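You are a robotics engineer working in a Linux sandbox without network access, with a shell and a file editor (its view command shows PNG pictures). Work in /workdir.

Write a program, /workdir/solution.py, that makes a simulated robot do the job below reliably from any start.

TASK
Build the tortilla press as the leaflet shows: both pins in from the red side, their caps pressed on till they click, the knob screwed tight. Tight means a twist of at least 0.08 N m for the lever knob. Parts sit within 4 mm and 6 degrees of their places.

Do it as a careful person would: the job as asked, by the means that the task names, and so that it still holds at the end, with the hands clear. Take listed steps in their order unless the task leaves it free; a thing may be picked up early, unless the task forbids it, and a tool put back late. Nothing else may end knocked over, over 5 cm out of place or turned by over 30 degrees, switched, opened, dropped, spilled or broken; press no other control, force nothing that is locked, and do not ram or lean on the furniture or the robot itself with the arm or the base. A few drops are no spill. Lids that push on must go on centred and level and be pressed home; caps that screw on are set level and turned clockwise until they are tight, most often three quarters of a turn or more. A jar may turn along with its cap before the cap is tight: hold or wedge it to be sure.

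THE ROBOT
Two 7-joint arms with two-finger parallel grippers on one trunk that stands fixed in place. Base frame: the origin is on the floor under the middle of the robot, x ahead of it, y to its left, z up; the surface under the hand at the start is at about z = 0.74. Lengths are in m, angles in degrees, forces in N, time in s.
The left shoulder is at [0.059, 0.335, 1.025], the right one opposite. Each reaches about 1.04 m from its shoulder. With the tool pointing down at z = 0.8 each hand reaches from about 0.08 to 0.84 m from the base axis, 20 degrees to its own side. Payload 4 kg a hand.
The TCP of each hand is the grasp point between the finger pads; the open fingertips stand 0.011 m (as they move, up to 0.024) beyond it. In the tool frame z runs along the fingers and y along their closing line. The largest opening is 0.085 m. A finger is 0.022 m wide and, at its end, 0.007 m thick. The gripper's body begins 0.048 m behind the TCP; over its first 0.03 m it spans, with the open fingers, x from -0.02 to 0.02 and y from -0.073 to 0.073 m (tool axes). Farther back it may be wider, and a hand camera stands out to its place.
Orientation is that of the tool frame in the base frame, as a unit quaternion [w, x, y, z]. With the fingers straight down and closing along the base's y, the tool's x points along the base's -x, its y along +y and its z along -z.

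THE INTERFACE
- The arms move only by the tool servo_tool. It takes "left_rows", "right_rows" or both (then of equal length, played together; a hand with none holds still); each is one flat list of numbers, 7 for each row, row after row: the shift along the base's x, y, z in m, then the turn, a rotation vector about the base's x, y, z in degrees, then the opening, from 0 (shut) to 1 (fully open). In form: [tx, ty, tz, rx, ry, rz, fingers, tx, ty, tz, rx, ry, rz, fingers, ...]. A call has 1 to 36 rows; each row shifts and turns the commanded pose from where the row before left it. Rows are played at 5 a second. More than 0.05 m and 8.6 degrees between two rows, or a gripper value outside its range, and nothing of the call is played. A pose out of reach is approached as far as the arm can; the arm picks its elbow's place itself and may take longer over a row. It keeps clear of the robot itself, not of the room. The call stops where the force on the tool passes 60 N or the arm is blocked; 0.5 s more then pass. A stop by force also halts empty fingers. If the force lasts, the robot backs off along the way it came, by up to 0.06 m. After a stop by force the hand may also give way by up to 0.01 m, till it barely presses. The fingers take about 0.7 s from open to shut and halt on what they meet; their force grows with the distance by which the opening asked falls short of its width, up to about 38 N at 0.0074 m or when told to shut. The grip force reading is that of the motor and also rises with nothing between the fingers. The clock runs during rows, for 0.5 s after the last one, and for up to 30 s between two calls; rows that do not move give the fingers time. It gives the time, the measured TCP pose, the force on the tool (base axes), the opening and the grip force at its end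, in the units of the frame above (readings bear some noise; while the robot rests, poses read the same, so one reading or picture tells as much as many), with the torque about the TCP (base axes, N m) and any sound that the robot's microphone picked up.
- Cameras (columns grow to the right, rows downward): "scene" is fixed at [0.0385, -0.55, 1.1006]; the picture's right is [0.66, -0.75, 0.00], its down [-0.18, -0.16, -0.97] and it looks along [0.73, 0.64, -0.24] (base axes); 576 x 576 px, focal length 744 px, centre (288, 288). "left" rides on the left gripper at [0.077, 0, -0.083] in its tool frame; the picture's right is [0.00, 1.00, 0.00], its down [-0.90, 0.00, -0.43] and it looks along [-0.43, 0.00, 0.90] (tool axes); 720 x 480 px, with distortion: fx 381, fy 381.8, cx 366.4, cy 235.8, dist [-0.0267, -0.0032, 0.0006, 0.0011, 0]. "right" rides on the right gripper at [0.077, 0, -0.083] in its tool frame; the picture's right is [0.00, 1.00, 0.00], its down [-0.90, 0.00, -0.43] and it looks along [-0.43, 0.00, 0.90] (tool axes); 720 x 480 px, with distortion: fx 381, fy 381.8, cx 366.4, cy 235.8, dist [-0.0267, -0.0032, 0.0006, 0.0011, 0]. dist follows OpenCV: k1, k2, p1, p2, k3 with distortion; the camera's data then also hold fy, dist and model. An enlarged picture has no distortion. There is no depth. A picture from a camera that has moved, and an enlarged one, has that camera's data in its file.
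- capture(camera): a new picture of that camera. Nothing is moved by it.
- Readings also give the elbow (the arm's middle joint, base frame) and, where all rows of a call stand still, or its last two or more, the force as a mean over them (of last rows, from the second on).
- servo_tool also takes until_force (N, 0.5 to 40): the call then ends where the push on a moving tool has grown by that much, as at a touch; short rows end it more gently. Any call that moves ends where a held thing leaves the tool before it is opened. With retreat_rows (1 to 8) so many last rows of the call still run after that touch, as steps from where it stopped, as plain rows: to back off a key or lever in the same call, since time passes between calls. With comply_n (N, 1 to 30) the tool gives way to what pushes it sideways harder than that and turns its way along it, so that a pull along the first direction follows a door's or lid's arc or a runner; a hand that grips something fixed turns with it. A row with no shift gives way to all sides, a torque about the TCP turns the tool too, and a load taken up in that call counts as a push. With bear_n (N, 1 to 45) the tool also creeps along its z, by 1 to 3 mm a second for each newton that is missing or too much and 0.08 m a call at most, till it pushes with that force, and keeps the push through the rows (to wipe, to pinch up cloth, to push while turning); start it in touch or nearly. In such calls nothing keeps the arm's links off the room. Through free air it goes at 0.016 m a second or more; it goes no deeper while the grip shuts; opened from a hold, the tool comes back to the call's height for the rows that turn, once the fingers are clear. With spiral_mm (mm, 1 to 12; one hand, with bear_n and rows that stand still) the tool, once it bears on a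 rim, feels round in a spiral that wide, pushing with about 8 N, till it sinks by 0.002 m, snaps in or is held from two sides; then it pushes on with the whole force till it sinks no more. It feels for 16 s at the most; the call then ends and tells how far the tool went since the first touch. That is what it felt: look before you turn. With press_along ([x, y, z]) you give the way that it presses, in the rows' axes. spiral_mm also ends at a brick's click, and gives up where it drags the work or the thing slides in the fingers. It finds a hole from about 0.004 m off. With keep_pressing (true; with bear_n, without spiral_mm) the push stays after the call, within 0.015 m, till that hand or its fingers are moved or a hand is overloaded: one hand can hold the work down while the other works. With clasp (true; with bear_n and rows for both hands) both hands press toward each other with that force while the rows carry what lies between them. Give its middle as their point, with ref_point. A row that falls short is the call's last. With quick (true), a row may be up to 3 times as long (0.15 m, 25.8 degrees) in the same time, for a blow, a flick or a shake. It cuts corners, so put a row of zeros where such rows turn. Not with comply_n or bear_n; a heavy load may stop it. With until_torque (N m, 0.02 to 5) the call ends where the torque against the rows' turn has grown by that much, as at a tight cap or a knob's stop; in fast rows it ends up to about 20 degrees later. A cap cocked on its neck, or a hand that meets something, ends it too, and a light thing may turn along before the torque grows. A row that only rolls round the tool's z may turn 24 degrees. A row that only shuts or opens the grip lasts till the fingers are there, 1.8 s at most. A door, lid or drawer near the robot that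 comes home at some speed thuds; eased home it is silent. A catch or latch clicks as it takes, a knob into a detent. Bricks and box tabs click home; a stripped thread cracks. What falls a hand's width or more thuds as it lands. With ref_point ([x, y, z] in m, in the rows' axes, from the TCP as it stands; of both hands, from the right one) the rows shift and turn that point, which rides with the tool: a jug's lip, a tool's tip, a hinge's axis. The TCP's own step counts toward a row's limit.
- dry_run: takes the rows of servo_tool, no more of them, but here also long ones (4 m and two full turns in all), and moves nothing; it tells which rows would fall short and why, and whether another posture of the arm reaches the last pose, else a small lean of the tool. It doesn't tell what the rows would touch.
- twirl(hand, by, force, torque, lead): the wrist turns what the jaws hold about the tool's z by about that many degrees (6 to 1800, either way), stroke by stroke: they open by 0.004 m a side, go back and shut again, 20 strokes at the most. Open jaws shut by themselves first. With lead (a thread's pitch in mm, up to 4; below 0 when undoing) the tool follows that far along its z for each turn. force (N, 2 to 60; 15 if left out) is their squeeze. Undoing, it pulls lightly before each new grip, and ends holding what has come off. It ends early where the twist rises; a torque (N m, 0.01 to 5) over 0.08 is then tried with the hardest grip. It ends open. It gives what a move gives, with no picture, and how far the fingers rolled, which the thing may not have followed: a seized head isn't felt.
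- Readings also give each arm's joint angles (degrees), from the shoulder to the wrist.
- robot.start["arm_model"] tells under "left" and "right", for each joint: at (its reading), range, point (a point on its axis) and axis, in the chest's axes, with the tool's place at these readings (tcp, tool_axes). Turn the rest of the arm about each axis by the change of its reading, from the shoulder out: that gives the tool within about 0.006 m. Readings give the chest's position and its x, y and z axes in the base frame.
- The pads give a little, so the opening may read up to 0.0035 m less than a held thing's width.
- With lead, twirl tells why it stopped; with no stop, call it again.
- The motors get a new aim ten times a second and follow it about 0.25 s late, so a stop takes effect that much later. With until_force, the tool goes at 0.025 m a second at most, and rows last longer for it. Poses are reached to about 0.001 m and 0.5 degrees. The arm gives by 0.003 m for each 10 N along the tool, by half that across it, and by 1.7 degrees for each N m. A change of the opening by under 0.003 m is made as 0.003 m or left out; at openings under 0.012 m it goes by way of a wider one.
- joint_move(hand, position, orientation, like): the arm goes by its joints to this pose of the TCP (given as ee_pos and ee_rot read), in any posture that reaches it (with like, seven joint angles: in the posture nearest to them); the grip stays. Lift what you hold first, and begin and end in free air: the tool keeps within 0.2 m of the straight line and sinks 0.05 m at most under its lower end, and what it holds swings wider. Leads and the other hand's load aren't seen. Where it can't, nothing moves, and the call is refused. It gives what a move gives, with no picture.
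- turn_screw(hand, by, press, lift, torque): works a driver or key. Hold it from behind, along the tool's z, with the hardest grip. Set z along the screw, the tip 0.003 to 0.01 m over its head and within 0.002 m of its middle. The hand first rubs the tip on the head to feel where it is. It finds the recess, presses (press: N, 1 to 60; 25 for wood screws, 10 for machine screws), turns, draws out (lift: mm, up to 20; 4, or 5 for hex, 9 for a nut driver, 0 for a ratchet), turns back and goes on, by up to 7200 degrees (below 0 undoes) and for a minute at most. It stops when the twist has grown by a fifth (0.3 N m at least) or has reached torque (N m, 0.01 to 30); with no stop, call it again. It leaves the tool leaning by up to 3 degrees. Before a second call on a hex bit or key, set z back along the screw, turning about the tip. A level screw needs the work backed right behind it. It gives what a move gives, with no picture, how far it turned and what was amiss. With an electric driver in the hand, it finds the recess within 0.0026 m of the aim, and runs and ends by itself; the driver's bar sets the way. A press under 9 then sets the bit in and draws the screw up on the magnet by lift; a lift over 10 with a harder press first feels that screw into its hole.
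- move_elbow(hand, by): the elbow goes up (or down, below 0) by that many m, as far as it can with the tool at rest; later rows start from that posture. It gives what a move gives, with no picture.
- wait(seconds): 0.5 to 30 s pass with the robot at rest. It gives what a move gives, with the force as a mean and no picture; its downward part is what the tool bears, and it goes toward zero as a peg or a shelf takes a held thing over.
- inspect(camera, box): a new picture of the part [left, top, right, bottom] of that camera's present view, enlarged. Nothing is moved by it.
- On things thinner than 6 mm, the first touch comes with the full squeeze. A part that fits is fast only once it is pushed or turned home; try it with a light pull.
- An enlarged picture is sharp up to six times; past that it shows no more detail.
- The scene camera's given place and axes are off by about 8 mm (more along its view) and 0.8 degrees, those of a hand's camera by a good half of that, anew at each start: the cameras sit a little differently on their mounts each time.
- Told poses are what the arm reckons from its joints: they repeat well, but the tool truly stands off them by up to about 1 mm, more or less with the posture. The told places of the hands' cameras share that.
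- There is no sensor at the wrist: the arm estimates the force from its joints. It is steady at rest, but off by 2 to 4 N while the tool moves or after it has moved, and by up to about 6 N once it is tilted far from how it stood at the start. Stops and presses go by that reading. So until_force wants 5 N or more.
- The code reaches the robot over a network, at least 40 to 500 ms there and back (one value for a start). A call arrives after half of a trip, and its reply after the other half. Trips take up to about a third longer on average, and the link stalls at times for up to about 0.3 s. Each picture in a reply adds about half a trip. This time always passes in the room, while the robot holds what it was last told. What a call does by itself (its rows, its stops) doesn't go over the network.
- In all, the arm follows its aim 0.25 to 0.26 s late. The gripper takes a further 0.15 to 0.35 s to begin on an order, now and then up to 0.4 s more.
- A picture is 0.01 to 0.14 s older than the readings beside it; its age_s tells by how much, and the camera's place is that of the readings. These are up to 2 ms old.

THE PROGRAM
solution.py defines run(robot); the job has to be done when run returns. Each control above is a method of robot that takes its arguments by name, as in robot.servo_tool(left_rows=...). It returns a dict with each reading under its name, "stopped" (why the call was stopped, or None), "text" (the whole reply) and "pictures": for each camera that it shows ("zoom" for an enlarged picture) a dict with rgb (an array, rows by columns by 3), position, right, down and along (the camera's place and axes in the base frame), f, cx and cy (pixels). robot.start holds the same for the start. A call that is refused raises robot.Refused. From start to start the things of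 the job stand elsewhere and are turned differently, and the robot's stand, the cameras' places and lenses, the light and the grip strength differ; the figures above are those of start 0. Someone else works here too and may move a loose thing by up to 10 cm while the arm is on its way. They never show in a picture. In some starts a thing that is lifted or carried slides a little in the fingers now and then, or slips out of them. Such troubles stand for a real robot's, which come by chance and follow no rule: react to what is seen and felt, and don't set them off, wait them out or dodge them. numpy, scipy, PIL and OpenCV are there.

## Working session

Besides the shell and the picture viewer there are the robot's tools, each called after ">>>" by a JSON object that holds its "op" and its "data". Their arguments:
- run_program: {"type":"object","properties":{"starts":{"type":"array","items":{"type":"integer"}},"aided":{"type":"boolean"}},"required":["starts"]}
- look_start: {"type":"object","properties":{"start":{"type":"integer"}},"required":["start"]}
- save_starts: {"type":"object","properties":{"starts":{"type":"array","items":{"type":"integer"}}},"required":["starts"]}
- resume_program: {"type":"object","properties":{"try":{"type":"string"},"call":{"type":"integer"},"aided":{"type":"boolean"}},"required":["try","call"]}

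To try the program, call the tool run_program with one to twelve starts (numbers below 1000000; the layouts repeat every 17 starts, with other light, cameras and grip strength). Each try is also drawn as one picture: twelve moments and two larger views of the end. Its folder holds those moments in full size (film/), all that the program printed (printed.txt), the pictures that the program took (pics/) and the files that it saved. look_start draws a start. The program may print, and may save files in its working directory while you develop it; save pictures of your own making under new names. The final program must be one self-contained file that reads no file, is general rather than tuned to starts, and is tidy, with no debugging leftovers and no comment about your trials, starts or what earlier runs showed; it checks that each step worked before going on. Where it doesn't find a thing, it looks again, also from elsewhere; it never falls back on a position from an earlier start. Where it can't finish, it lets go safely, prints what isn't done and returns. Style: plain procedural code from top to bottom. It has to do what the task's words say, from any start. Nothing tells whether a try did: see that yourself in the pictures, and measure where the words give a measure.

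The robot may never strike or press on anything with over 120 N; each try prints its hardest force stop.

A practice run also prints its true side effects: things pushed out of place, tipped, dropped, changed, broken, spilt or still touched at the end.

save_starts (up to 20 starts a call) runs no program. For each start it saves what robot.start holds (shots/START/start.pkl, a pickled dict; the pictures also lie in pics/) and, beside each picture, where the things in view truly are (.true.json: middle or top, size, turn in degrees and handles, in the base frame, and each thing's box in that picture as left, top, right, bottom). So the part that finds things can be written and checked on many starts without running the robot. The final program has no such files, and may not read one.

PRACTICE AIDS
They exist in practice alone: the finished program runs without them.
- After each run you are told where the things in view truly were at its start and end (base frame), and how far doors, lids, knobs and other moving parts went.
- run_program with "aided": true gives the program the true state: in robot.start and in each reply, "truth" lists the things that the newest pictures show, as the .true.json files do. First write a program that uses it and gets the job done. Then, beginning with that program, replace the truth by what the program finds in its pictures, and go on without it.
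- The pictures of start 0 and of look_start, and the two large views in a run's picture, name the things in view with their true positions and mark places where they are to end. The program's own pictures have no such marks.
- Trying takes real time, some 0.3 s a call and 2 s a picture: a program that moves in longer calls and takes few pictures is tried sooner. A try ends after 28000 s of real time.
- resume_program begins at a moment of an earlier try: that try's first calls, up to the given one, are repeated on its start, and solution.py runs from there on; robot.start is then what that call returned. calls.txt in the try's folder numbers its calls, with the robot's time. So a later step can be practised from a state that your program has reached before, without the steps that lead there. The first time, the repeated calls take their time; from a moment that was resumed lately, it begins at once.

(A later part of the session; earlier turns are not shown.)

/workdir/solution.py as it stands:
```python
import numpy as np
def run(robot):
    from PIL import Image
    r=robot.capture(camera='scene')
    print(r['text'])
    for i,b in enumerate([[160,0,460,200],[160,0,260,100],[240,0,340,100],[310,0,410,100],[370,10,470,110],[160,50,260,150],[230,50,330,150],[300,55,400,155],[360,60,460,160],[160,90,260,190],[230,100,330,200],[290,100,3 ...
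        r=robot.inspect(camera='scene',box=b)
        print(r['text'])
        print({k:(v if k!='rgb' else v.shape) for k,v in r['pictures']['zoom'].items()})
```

View /workdir/pics/leaf0.png

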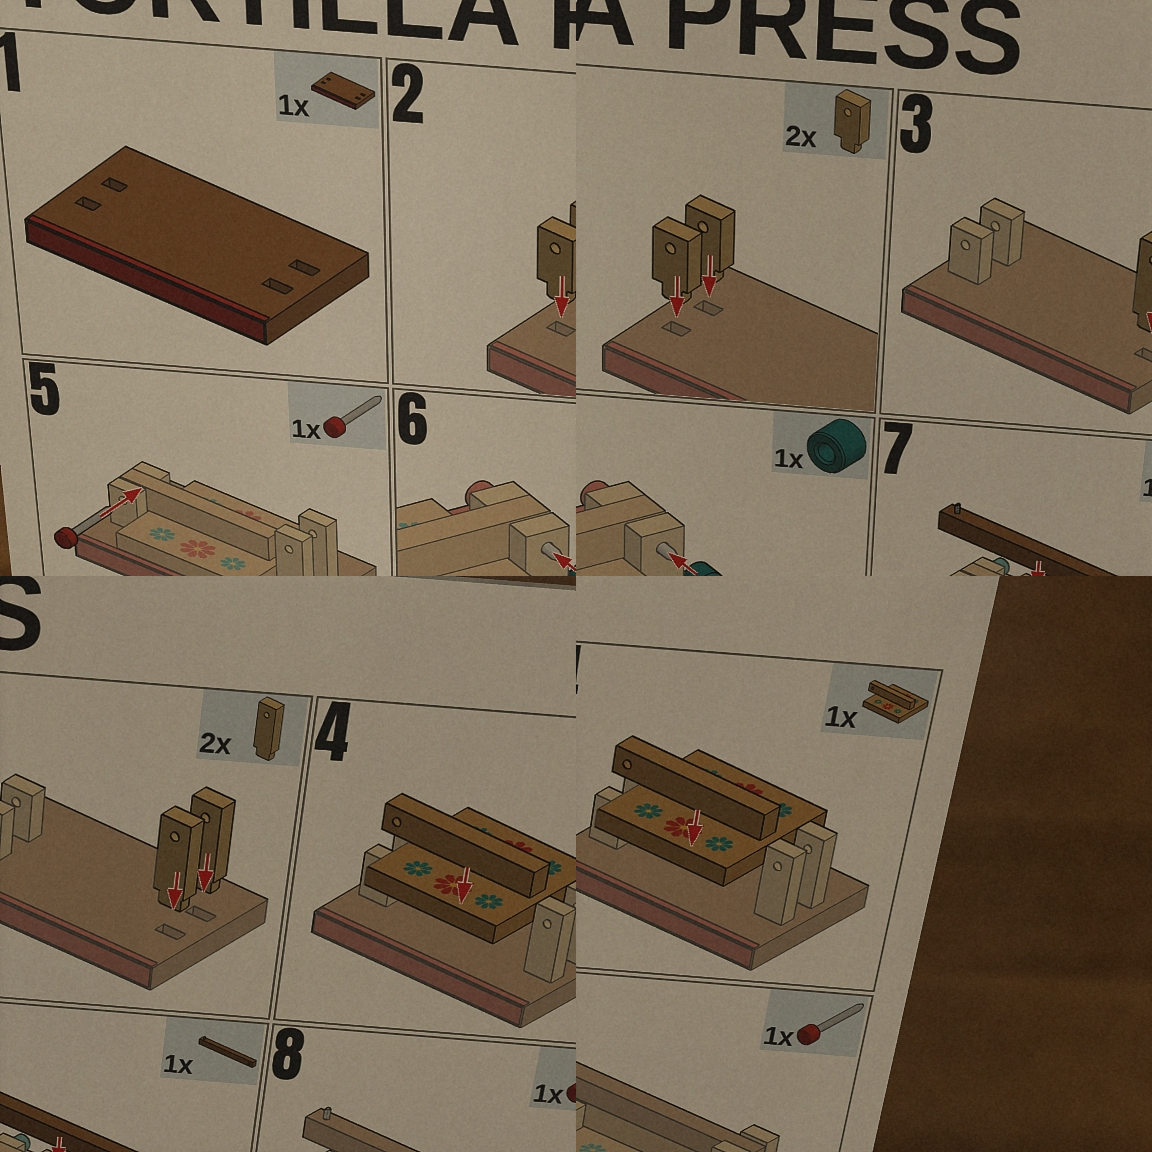

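View /workdir/pics/leaf1.png

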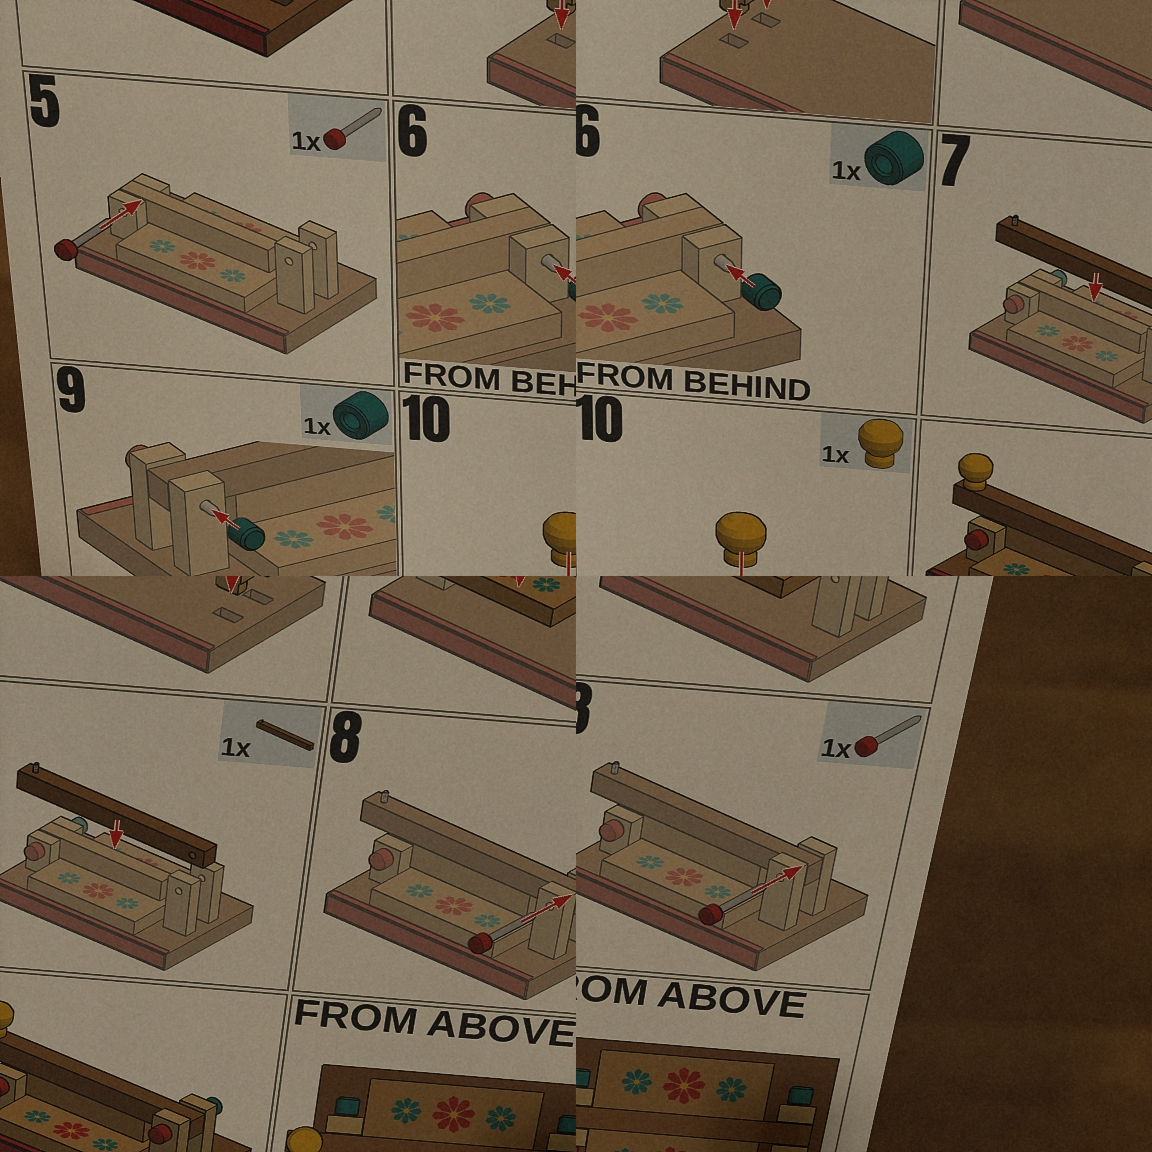

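View /workdir/pics/leaf2.png

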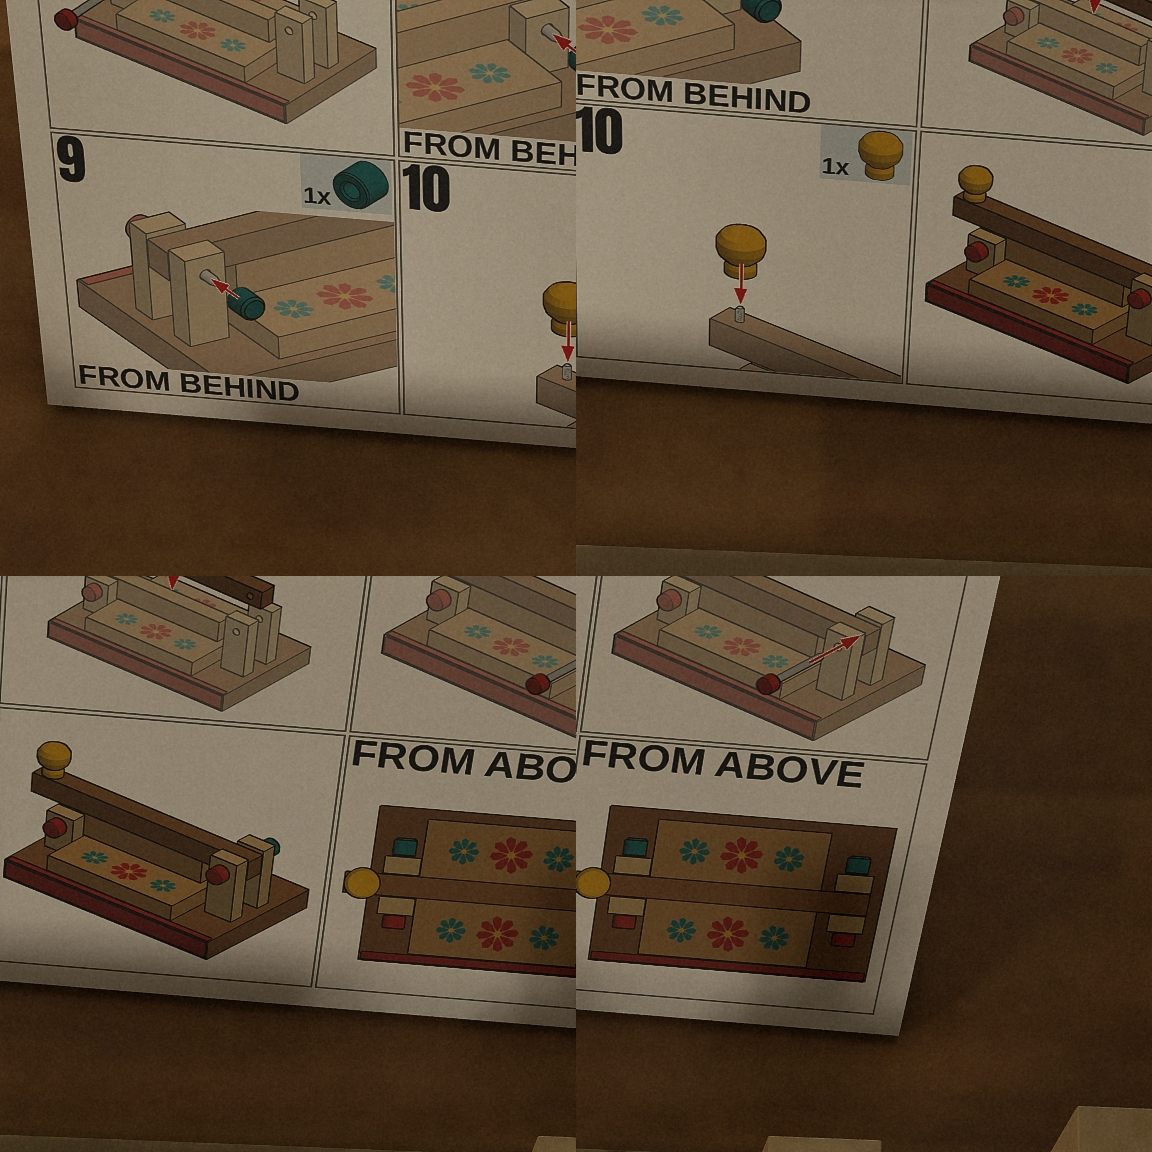

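View /workdir/runs/003_start1/film.png

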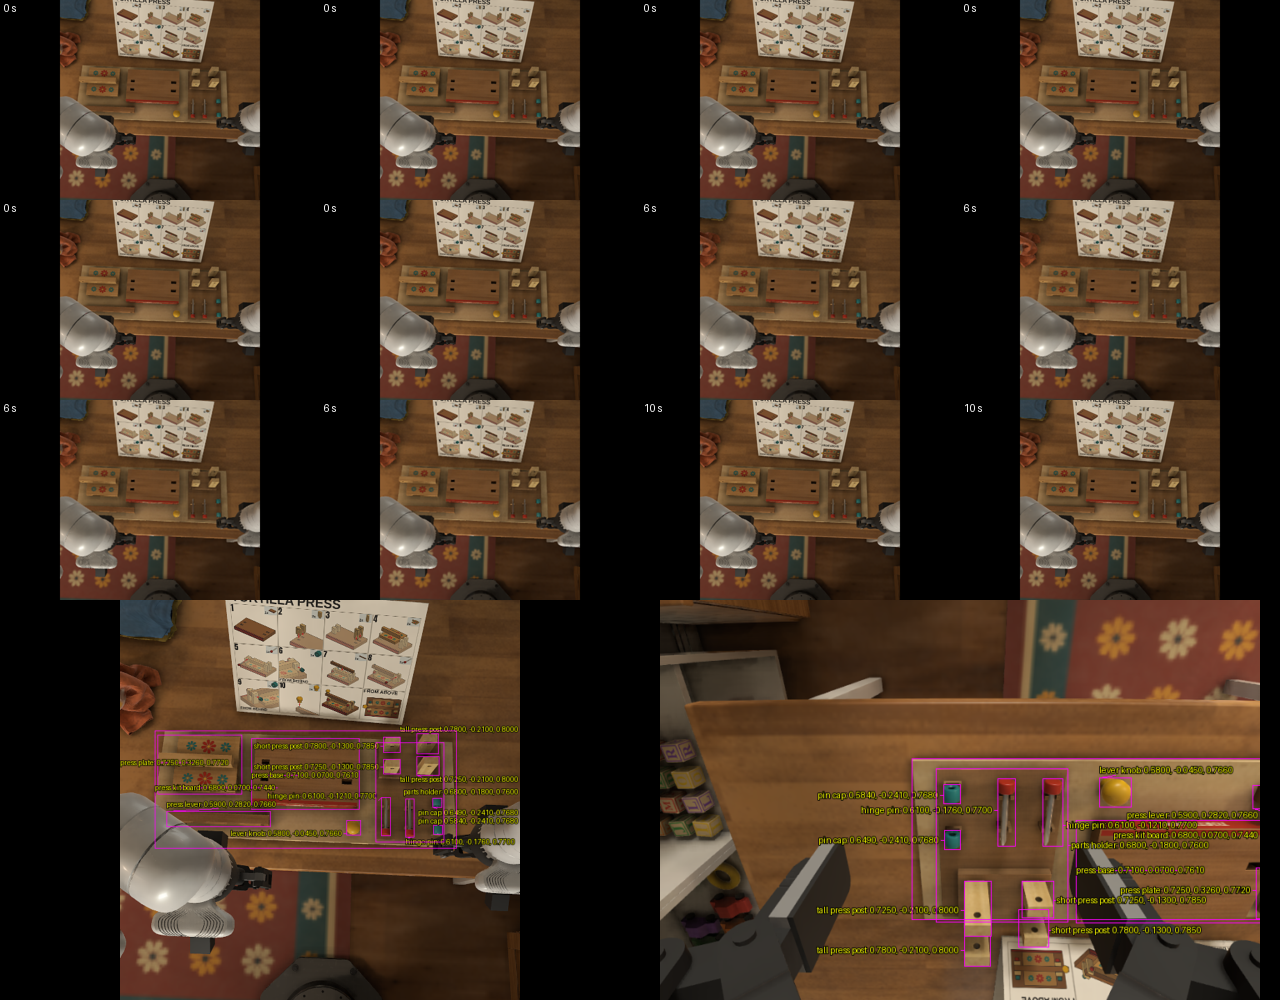

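```bash
cd /workdir
cat > lib0.py <<'E'
import numpy as np, pickle, cv2
from scipy.spatial.transform import Rotation as Rot
DOWN=np.diag([-1.,1.,-1.])
def rx(a): return Rot.from_euler('x',a,degrees=True).as_matrix()
def ry(a): return Rot.from_euler('y',a,degrees=True).as_matrix()
def rz(a): return Rot.from_euler('z',a,degrees=True).as_matrix()
S={}
def upd(r):
    for k,v in r.items():
        if k not in('pictures',): S[k]=v
    return r
def pose(h):
    q=S[h+'_ee_rot']; return np.array(S[h+'_ee_pos']),Rot.from_quat([q[1],q[2],q[3],q[0]]).as_matrix()
def go(robot,h,p,R,g,step=0.04,**kw):
    p0,R0=pose(h); d=np.array(p)-p0; w=Rot.from_matrix(R@R0.T).as_rotvec(degrees=True)
    n=int(max(1,np.ceil(np.linalg.norm(d)/step),np.ceil(np.linalg.norm(w)/8)))
    row=list(d/n)+list(w/n)+[g]
    r=upd(robot.servo_tool(**{h+'_rows':[float(x) for x in row*n]},**kw))
    p1,R1=pose(h)
    print('go',h,np.round(p,4),'err',np.round((p1-p)*1000,1),np.round(Rot.from_matrix(R1@R.T).as_rotvec(degrees=True),2),r['stopped'],list(r.get('pictures',{})))
    return r
def proj(c,P):
    d=np.array(P)-c['position']; x=d@c['right']/(d@c['along']); y=d@c['down']/(d@c['along'])
    if 'dist' in c:
        k1,k2,p1,p2,k3=c['dist']; r2=x*x+y*y; s=1+k1*r2+k2*r2*r2
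        x,y=x*s+2*p1*x*y+p2*(r2+2*x*x),y*s+p1*(r2+2*y*y)+2*p2*x*y
    return np.array([c['cx']+c['f']*x,c['cy']+c.get('fy',c['f'])*y])
E
cat lib0.py > solution.py; cat >> solution.py <<'E'
def run(robot):
    upd(robot.start)
    L=[]
    def zoom(h,c,P,half,name):
        u=proj(c,P); b=[int(u[0]-half*1.5),int(u[1]-half),int(u[0]+half*1.5),int(u[1]+half)]
        try:
            r=robot.inspect(camera=h,box=b)
        except robot.Refused as e:
            print('refused',name,b,e); return
        L.append((name,h,b,pose(h),r['pictures']['zoom']))
        if len(L)==2: print(r['text'],{k:v for k,v in r['pictures']['zoom'].items() if k!='rgb'},r['pictures']['zoom']['rgb'].shape,list(r))
    def view(h,p,R,name,zs):
        r=go(robot,h,p,R,1)
        if not L: print(r['text'],list(r))
        if h not in r.get('pictures',{}): r=robot.capture(camera=h)
        c=r['pictures'][h]; L.append((name,h,None,pose(h),c))
        for P,half in zs: zoom(h,c,P,half,name)
    view('right',[0.68,-0.17,0.93],ry(-25)@DOWN,'posts',[([0.725,-0.13,0.785],70),([0.725,-0.21,0.8],80)])
    view('right',[0.66,-0.17,0.90],ry(-55)@DOWN,'posts2',[([0.725,-0.13,0.785],70)])
    view('right',[0.61,-0.20,0.87],DOWN,'pins',[([0.61,-0.15,0.77],120),([0.584,-0.241,0.768],45)])
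    view('right',[0.57,-0.20,0.84],ry(-35)@DOWN,'pins2',[([0.61,-0.15,0.77],80),([0.584,-0.241,0.768],45),([0.58,-0.045,0.766],60)])
    view('right',[0.66,-0.03,0.88],ry(-10)@DOWN,'mortR',[([0.71,-0.03,0.774],70)])
    view('right',[0.70,-0.03,0.90],ry(0)@DOWN,'mortR2',[([0.71,-0.03,0.774],70)])
    view('right',[0.61,-0.16,0.86],rx(40)@DOWN,'pinside',[([0.61,-0.121,0.77],120)])
    go(robot,'right',[0.5,-0.25,1.0],DOWN,1)
    view('left',[0.70,0.17,0.90],DOWN,'mortL',[([0.71,0.17,0.774],70)])
    view('left',[0.72,0.32,0.95],DOWN,'plate',[([0.725,0.326,0.78],160)])
    view('left',[0.62,0.32,0.88],ry(-40)@DOWN,'plate2',[([0.725,0.40,0.78],70),([0.725,0.26,0.78],70)])
    view('left',[0.55,0.28,0.87],ry(-30)@DOWN,'lever',[([0.59,0.40,0.77],60),([0.59,0.17,0.77],60)])
    view('left',[0.62,0.28,0.93],DOWN,'lever2',[([0.59,0.40,0.77],40),([0.59,0.17,0.77],40)])
    pickle.dump(L,open('views.pkl','wb'))
E
```

```text
(no output)
```

>>> {"op": "run_program", "data": {"starts": [1], "aided": true}}

```text
start 1: the program ran to its end; ended at 55 s after 44 calls; force stops 0; side effects: none; picture: runs/004_start1/film.png
truly, at the start (base frame, m): press base middle [0.71, 0.07, 0.761], turned -90.0 degrees; short press post middle [0.78, -0.13, 0.785], turned -90.0 degrees; short press post middle [0.725, -0.13, 0.785], turned -90.0 degrees; tall press post middle [0.78, -0.21, 0.8], turned -90.0 degrees; tall press post middle [0.725, -0.21, 0.8], turned -90.0 degrees; press plate middle [0.725, 0.326, 0.772], turned -90.0 degrees; press lever middle [0.59, 0.282, 0.766], turned -90.0 degrees; hinge pin middle [0.61, -0.121, 0.77], turned -90.0 degrees; hinge pin middle [0.61, -0.176, 0.77], turned -90.0 degrees; pin cap middle [0.649, -0.241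, 0.768], turned -90.0 degrees; pin cap middle [0.584, -0.241, 0.768], turned -90.0 degrees; lever knob middle [0.58, -0.045, 0.766], turned -90.0 degrees; parts holder middle [0.68, -0.18, 0.76], turned -90.0 degrees; press kit board middle [0.68, 0.07, 0.744], turned -90.0 degrees
truly, at the end (base frame, m): press base middle [0.71, 0.07, 0.761], turned -90.0 degrees; short press post middle [0.78, -0.13, 0.785], turned -90.0 degrees; short press post middle [0.725, -0.13, 0.785], turned -90.0 degrees; tall press post middle [0.78, -0.21, 0.8], turned -90.0 degrees; tall press post middle [0.725, -0.21, 0.8], turned -90.0 degrees; press plate middle [0.725, 0.326, 0.772], turned -90.0 degrees; press lever middle [0.59, 0.282, 0.766], turned -90.0 degrees; hinge pin middle [0.61, -0.121, 0.77], turned -90.0 degrees; hinge pin middle [0.61, -0.176, 0.77], turned -90.0 degrees; pin cap middle [0.649, -0.241, 0.768], turned -90.0 degrees; pin cap middle [0.584, -0.241, 0.768], turned -90.0 degrees; lever knob middle [0.58, -0.045, 0.766], turned -90.0 degrees; press kit board middle [0.68, 0.07, 0.744], turned -90.0 degrees; parts holder middle [0.68, -0.18, 0.76], turned -90.0 degrees; press leaflet middle [0.96, 0.041, 0.873], turned -93.0 degrees; orange t-shirt middle [0.907, 0.555, 0.773], its own corners (two of the hem, then the upper outer ends) [[0.941, 0.457, 0.743], [0.947, 0.545, 0.741], [0.981, 0.622, 0.744], [0.813, 0.519, 0.741]], the middle of its top edge [0.867, 0.648, 0.751], 23% lying open
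.0, 1.0, 0.0]
left_contact_force: [-1.1, 2.4, 1.5]
left_ft_torque: [-0.51, -0.29, -0.03]
left_grip_width: 0.0853
left_grip_force: 0.0
left_joint angles: [-0.2, 14.4, -31.1, 82.9, 7.5, 84.8, 149.2]
left_elbow: [0.162, 0.3369, 1.4328]
right_ee_pos: [0.68, -0.17, 0.9292]
right_ee_rot: [0.216, 0.0, 0.976, 0.002]
right_contact_force: [-0.1, 0.3, 0.3]
right_ft_torque: [0.0, -0.12, 0.21]
right_grip_width: 0.0853
right_grip_force: 0.0
right_joint angles: [-8.7, 44.7, -48.6, 83.6, 57.0, 51.3, 123.5]
right_elbow: [0.348, -0.3821, 1.3271]
right joints allow a turn about the tool's z of: [360.0, -60.0]
chest position: [0.0002, 0.0002, 1.0249]
chest axes: [[1.0, 0.0, 0.0], [0.0, 1.0, 0.0], [0.0, 0.0, 1.0]] ['stopped', 'text', 'clock', 'left_ee_pos', 'left_ee_rot', 'left_contact_force', 'left_ft_torque', 'left_grip_width', 'left_grip_force', 'left_joint angles', 'left_elbow', 'right_ee_pos', 'right_ee_rot', 'right_contact_force', 'right_ft_torque', 'right_grip_width', 'right_grip_force', 'right_joint angles', 'right_elbow', "right joints allow a turn about the tool's z of", 'chest position', 'chest axes', 'truth', 'pictures']
3.40 times; it has an f, cx and cy of its own {'position': array([ 0.5755, -0.1711,  0.9726]), 'right': array([-0.0034,  1.    ,  0.0033]), 'down': array([ 6.369e-01, -3.000e-04,  7.710e-01]), 'along': array([ 0.7709,  0.0047, -0.6369]), 'f': 1295.9, 'cx': 138.1, 'cy': 517.9, 'age_s': 0.035} (482, 720, 3) ['stopped', 'text', '3.40 times; it has an f, cx and cy of its own', 'truth', 'pictures']
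go right [ 0.66 -0.17  0.9 ] err [0.4 0.2 1. ] [-0.15 -0.03 -0.21] None []
go right [ 0.61 -0.2   0.87] err [-0.3  0.6  0.2] [ 0.34 -0.23  0.46] None []
go right [ 0.57 -0.2   0.84] err [ 0.4 -0.6  0.3] [-0.22 -0.02 -0.43] None []
refused pins2 [657, 112, 837, 232] 837 is not a number from 0 to 720
go right [ 0.66 -0.03  0.88] err [-0.4  0.1 -1.5] [-0.12  0.36  0.1 ] None []
go right [ 0.7  -0.03  0.9 ] err [-0.2 -0.6  0.2] [ 0.34 -0.11 -0.34] None []
go right [ 0.61 -0.16  0.86] err [-0.1  1.4  0.7] [-0.01  0.11  0.04] None []
go right [ 0.5  -0.25  1.  ] err [ 0.  -1.  -0.2] [ 0.   -0.34 -0.11] None []
go left [0.7  0.17 0.9 ] err [0.5 0.3 0.8] [0.   0.11 0.  ] None []
go left [0.72 0.32 0.95] err [-0.5 -0.1 -0.2] [-0.23  0.   -0.11] None []
go left [0.62 0.32 0.88] err [ 0.1 -0.1  0.2] [0.18 0.01 0.19] None []
go left [0.55 0.28 0.87] err [-0.6  0.1  0.5] [ 0.03 -0.27 -0.11] None []
go left [0.62 0.28 0.93] err [-0.8  0.  -0.2] [-0.34  0.23  0.23] None []
```

```bash
cd /workdir; ls runs/004_start1; cat > mont.py <<'E'
import numpy as np,cv2
def mont(ims,path,cols=2,w=720,labels=None,gain=True):
    hs=[]
    out=[]
    for i,im in enumerate(ims):
        im=np.ascontiguousarray(im)
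        if gain:
            im=np.clip(255*(im/max(np.percentile(im,99.5),1))**0.8,0,255).astype(np.uint8)
        im=cv2.resize(im,(w,int(im.shape[0]*w/im.shape[1])),interpolation=cv2.INTER_AREA)
        if labels: cv2.putText(im,str(labels[i]),(5,18),0,0.55,(255,255,255),1)
        out.append(im)
    h=max(o.shape[0] for o in out); rows=(len(out)+cols-1)//cols
    W=np.zeros((rows*h,cols*w,3),np.uint8)
    for i,o in enumerate(out): W[(i//cols)*h:(i//cols)*h+o.shape[0],(i%cols)*w:(i%cols+1)*w]=o
    cv2.imwrite(path,W[:,:,::-1])
E
python3 -c "
import pickle;from mont import *
L=pickle.load(open('runs/004_start1/views.pkl','rb'))
print(len(L))
for k in range(0,len(L),8):
  mont([l[4]['rgb'] for l in L[k:k+8]],f'pics/m{k//8}.png',labels=[f'{k+i} {l[0]}' for i,l in enumerate(L[k:k+8])])
"
```

```text
calls.txt
film
film.png
pics
printed.txt
solution.py
views.pkl
30
```

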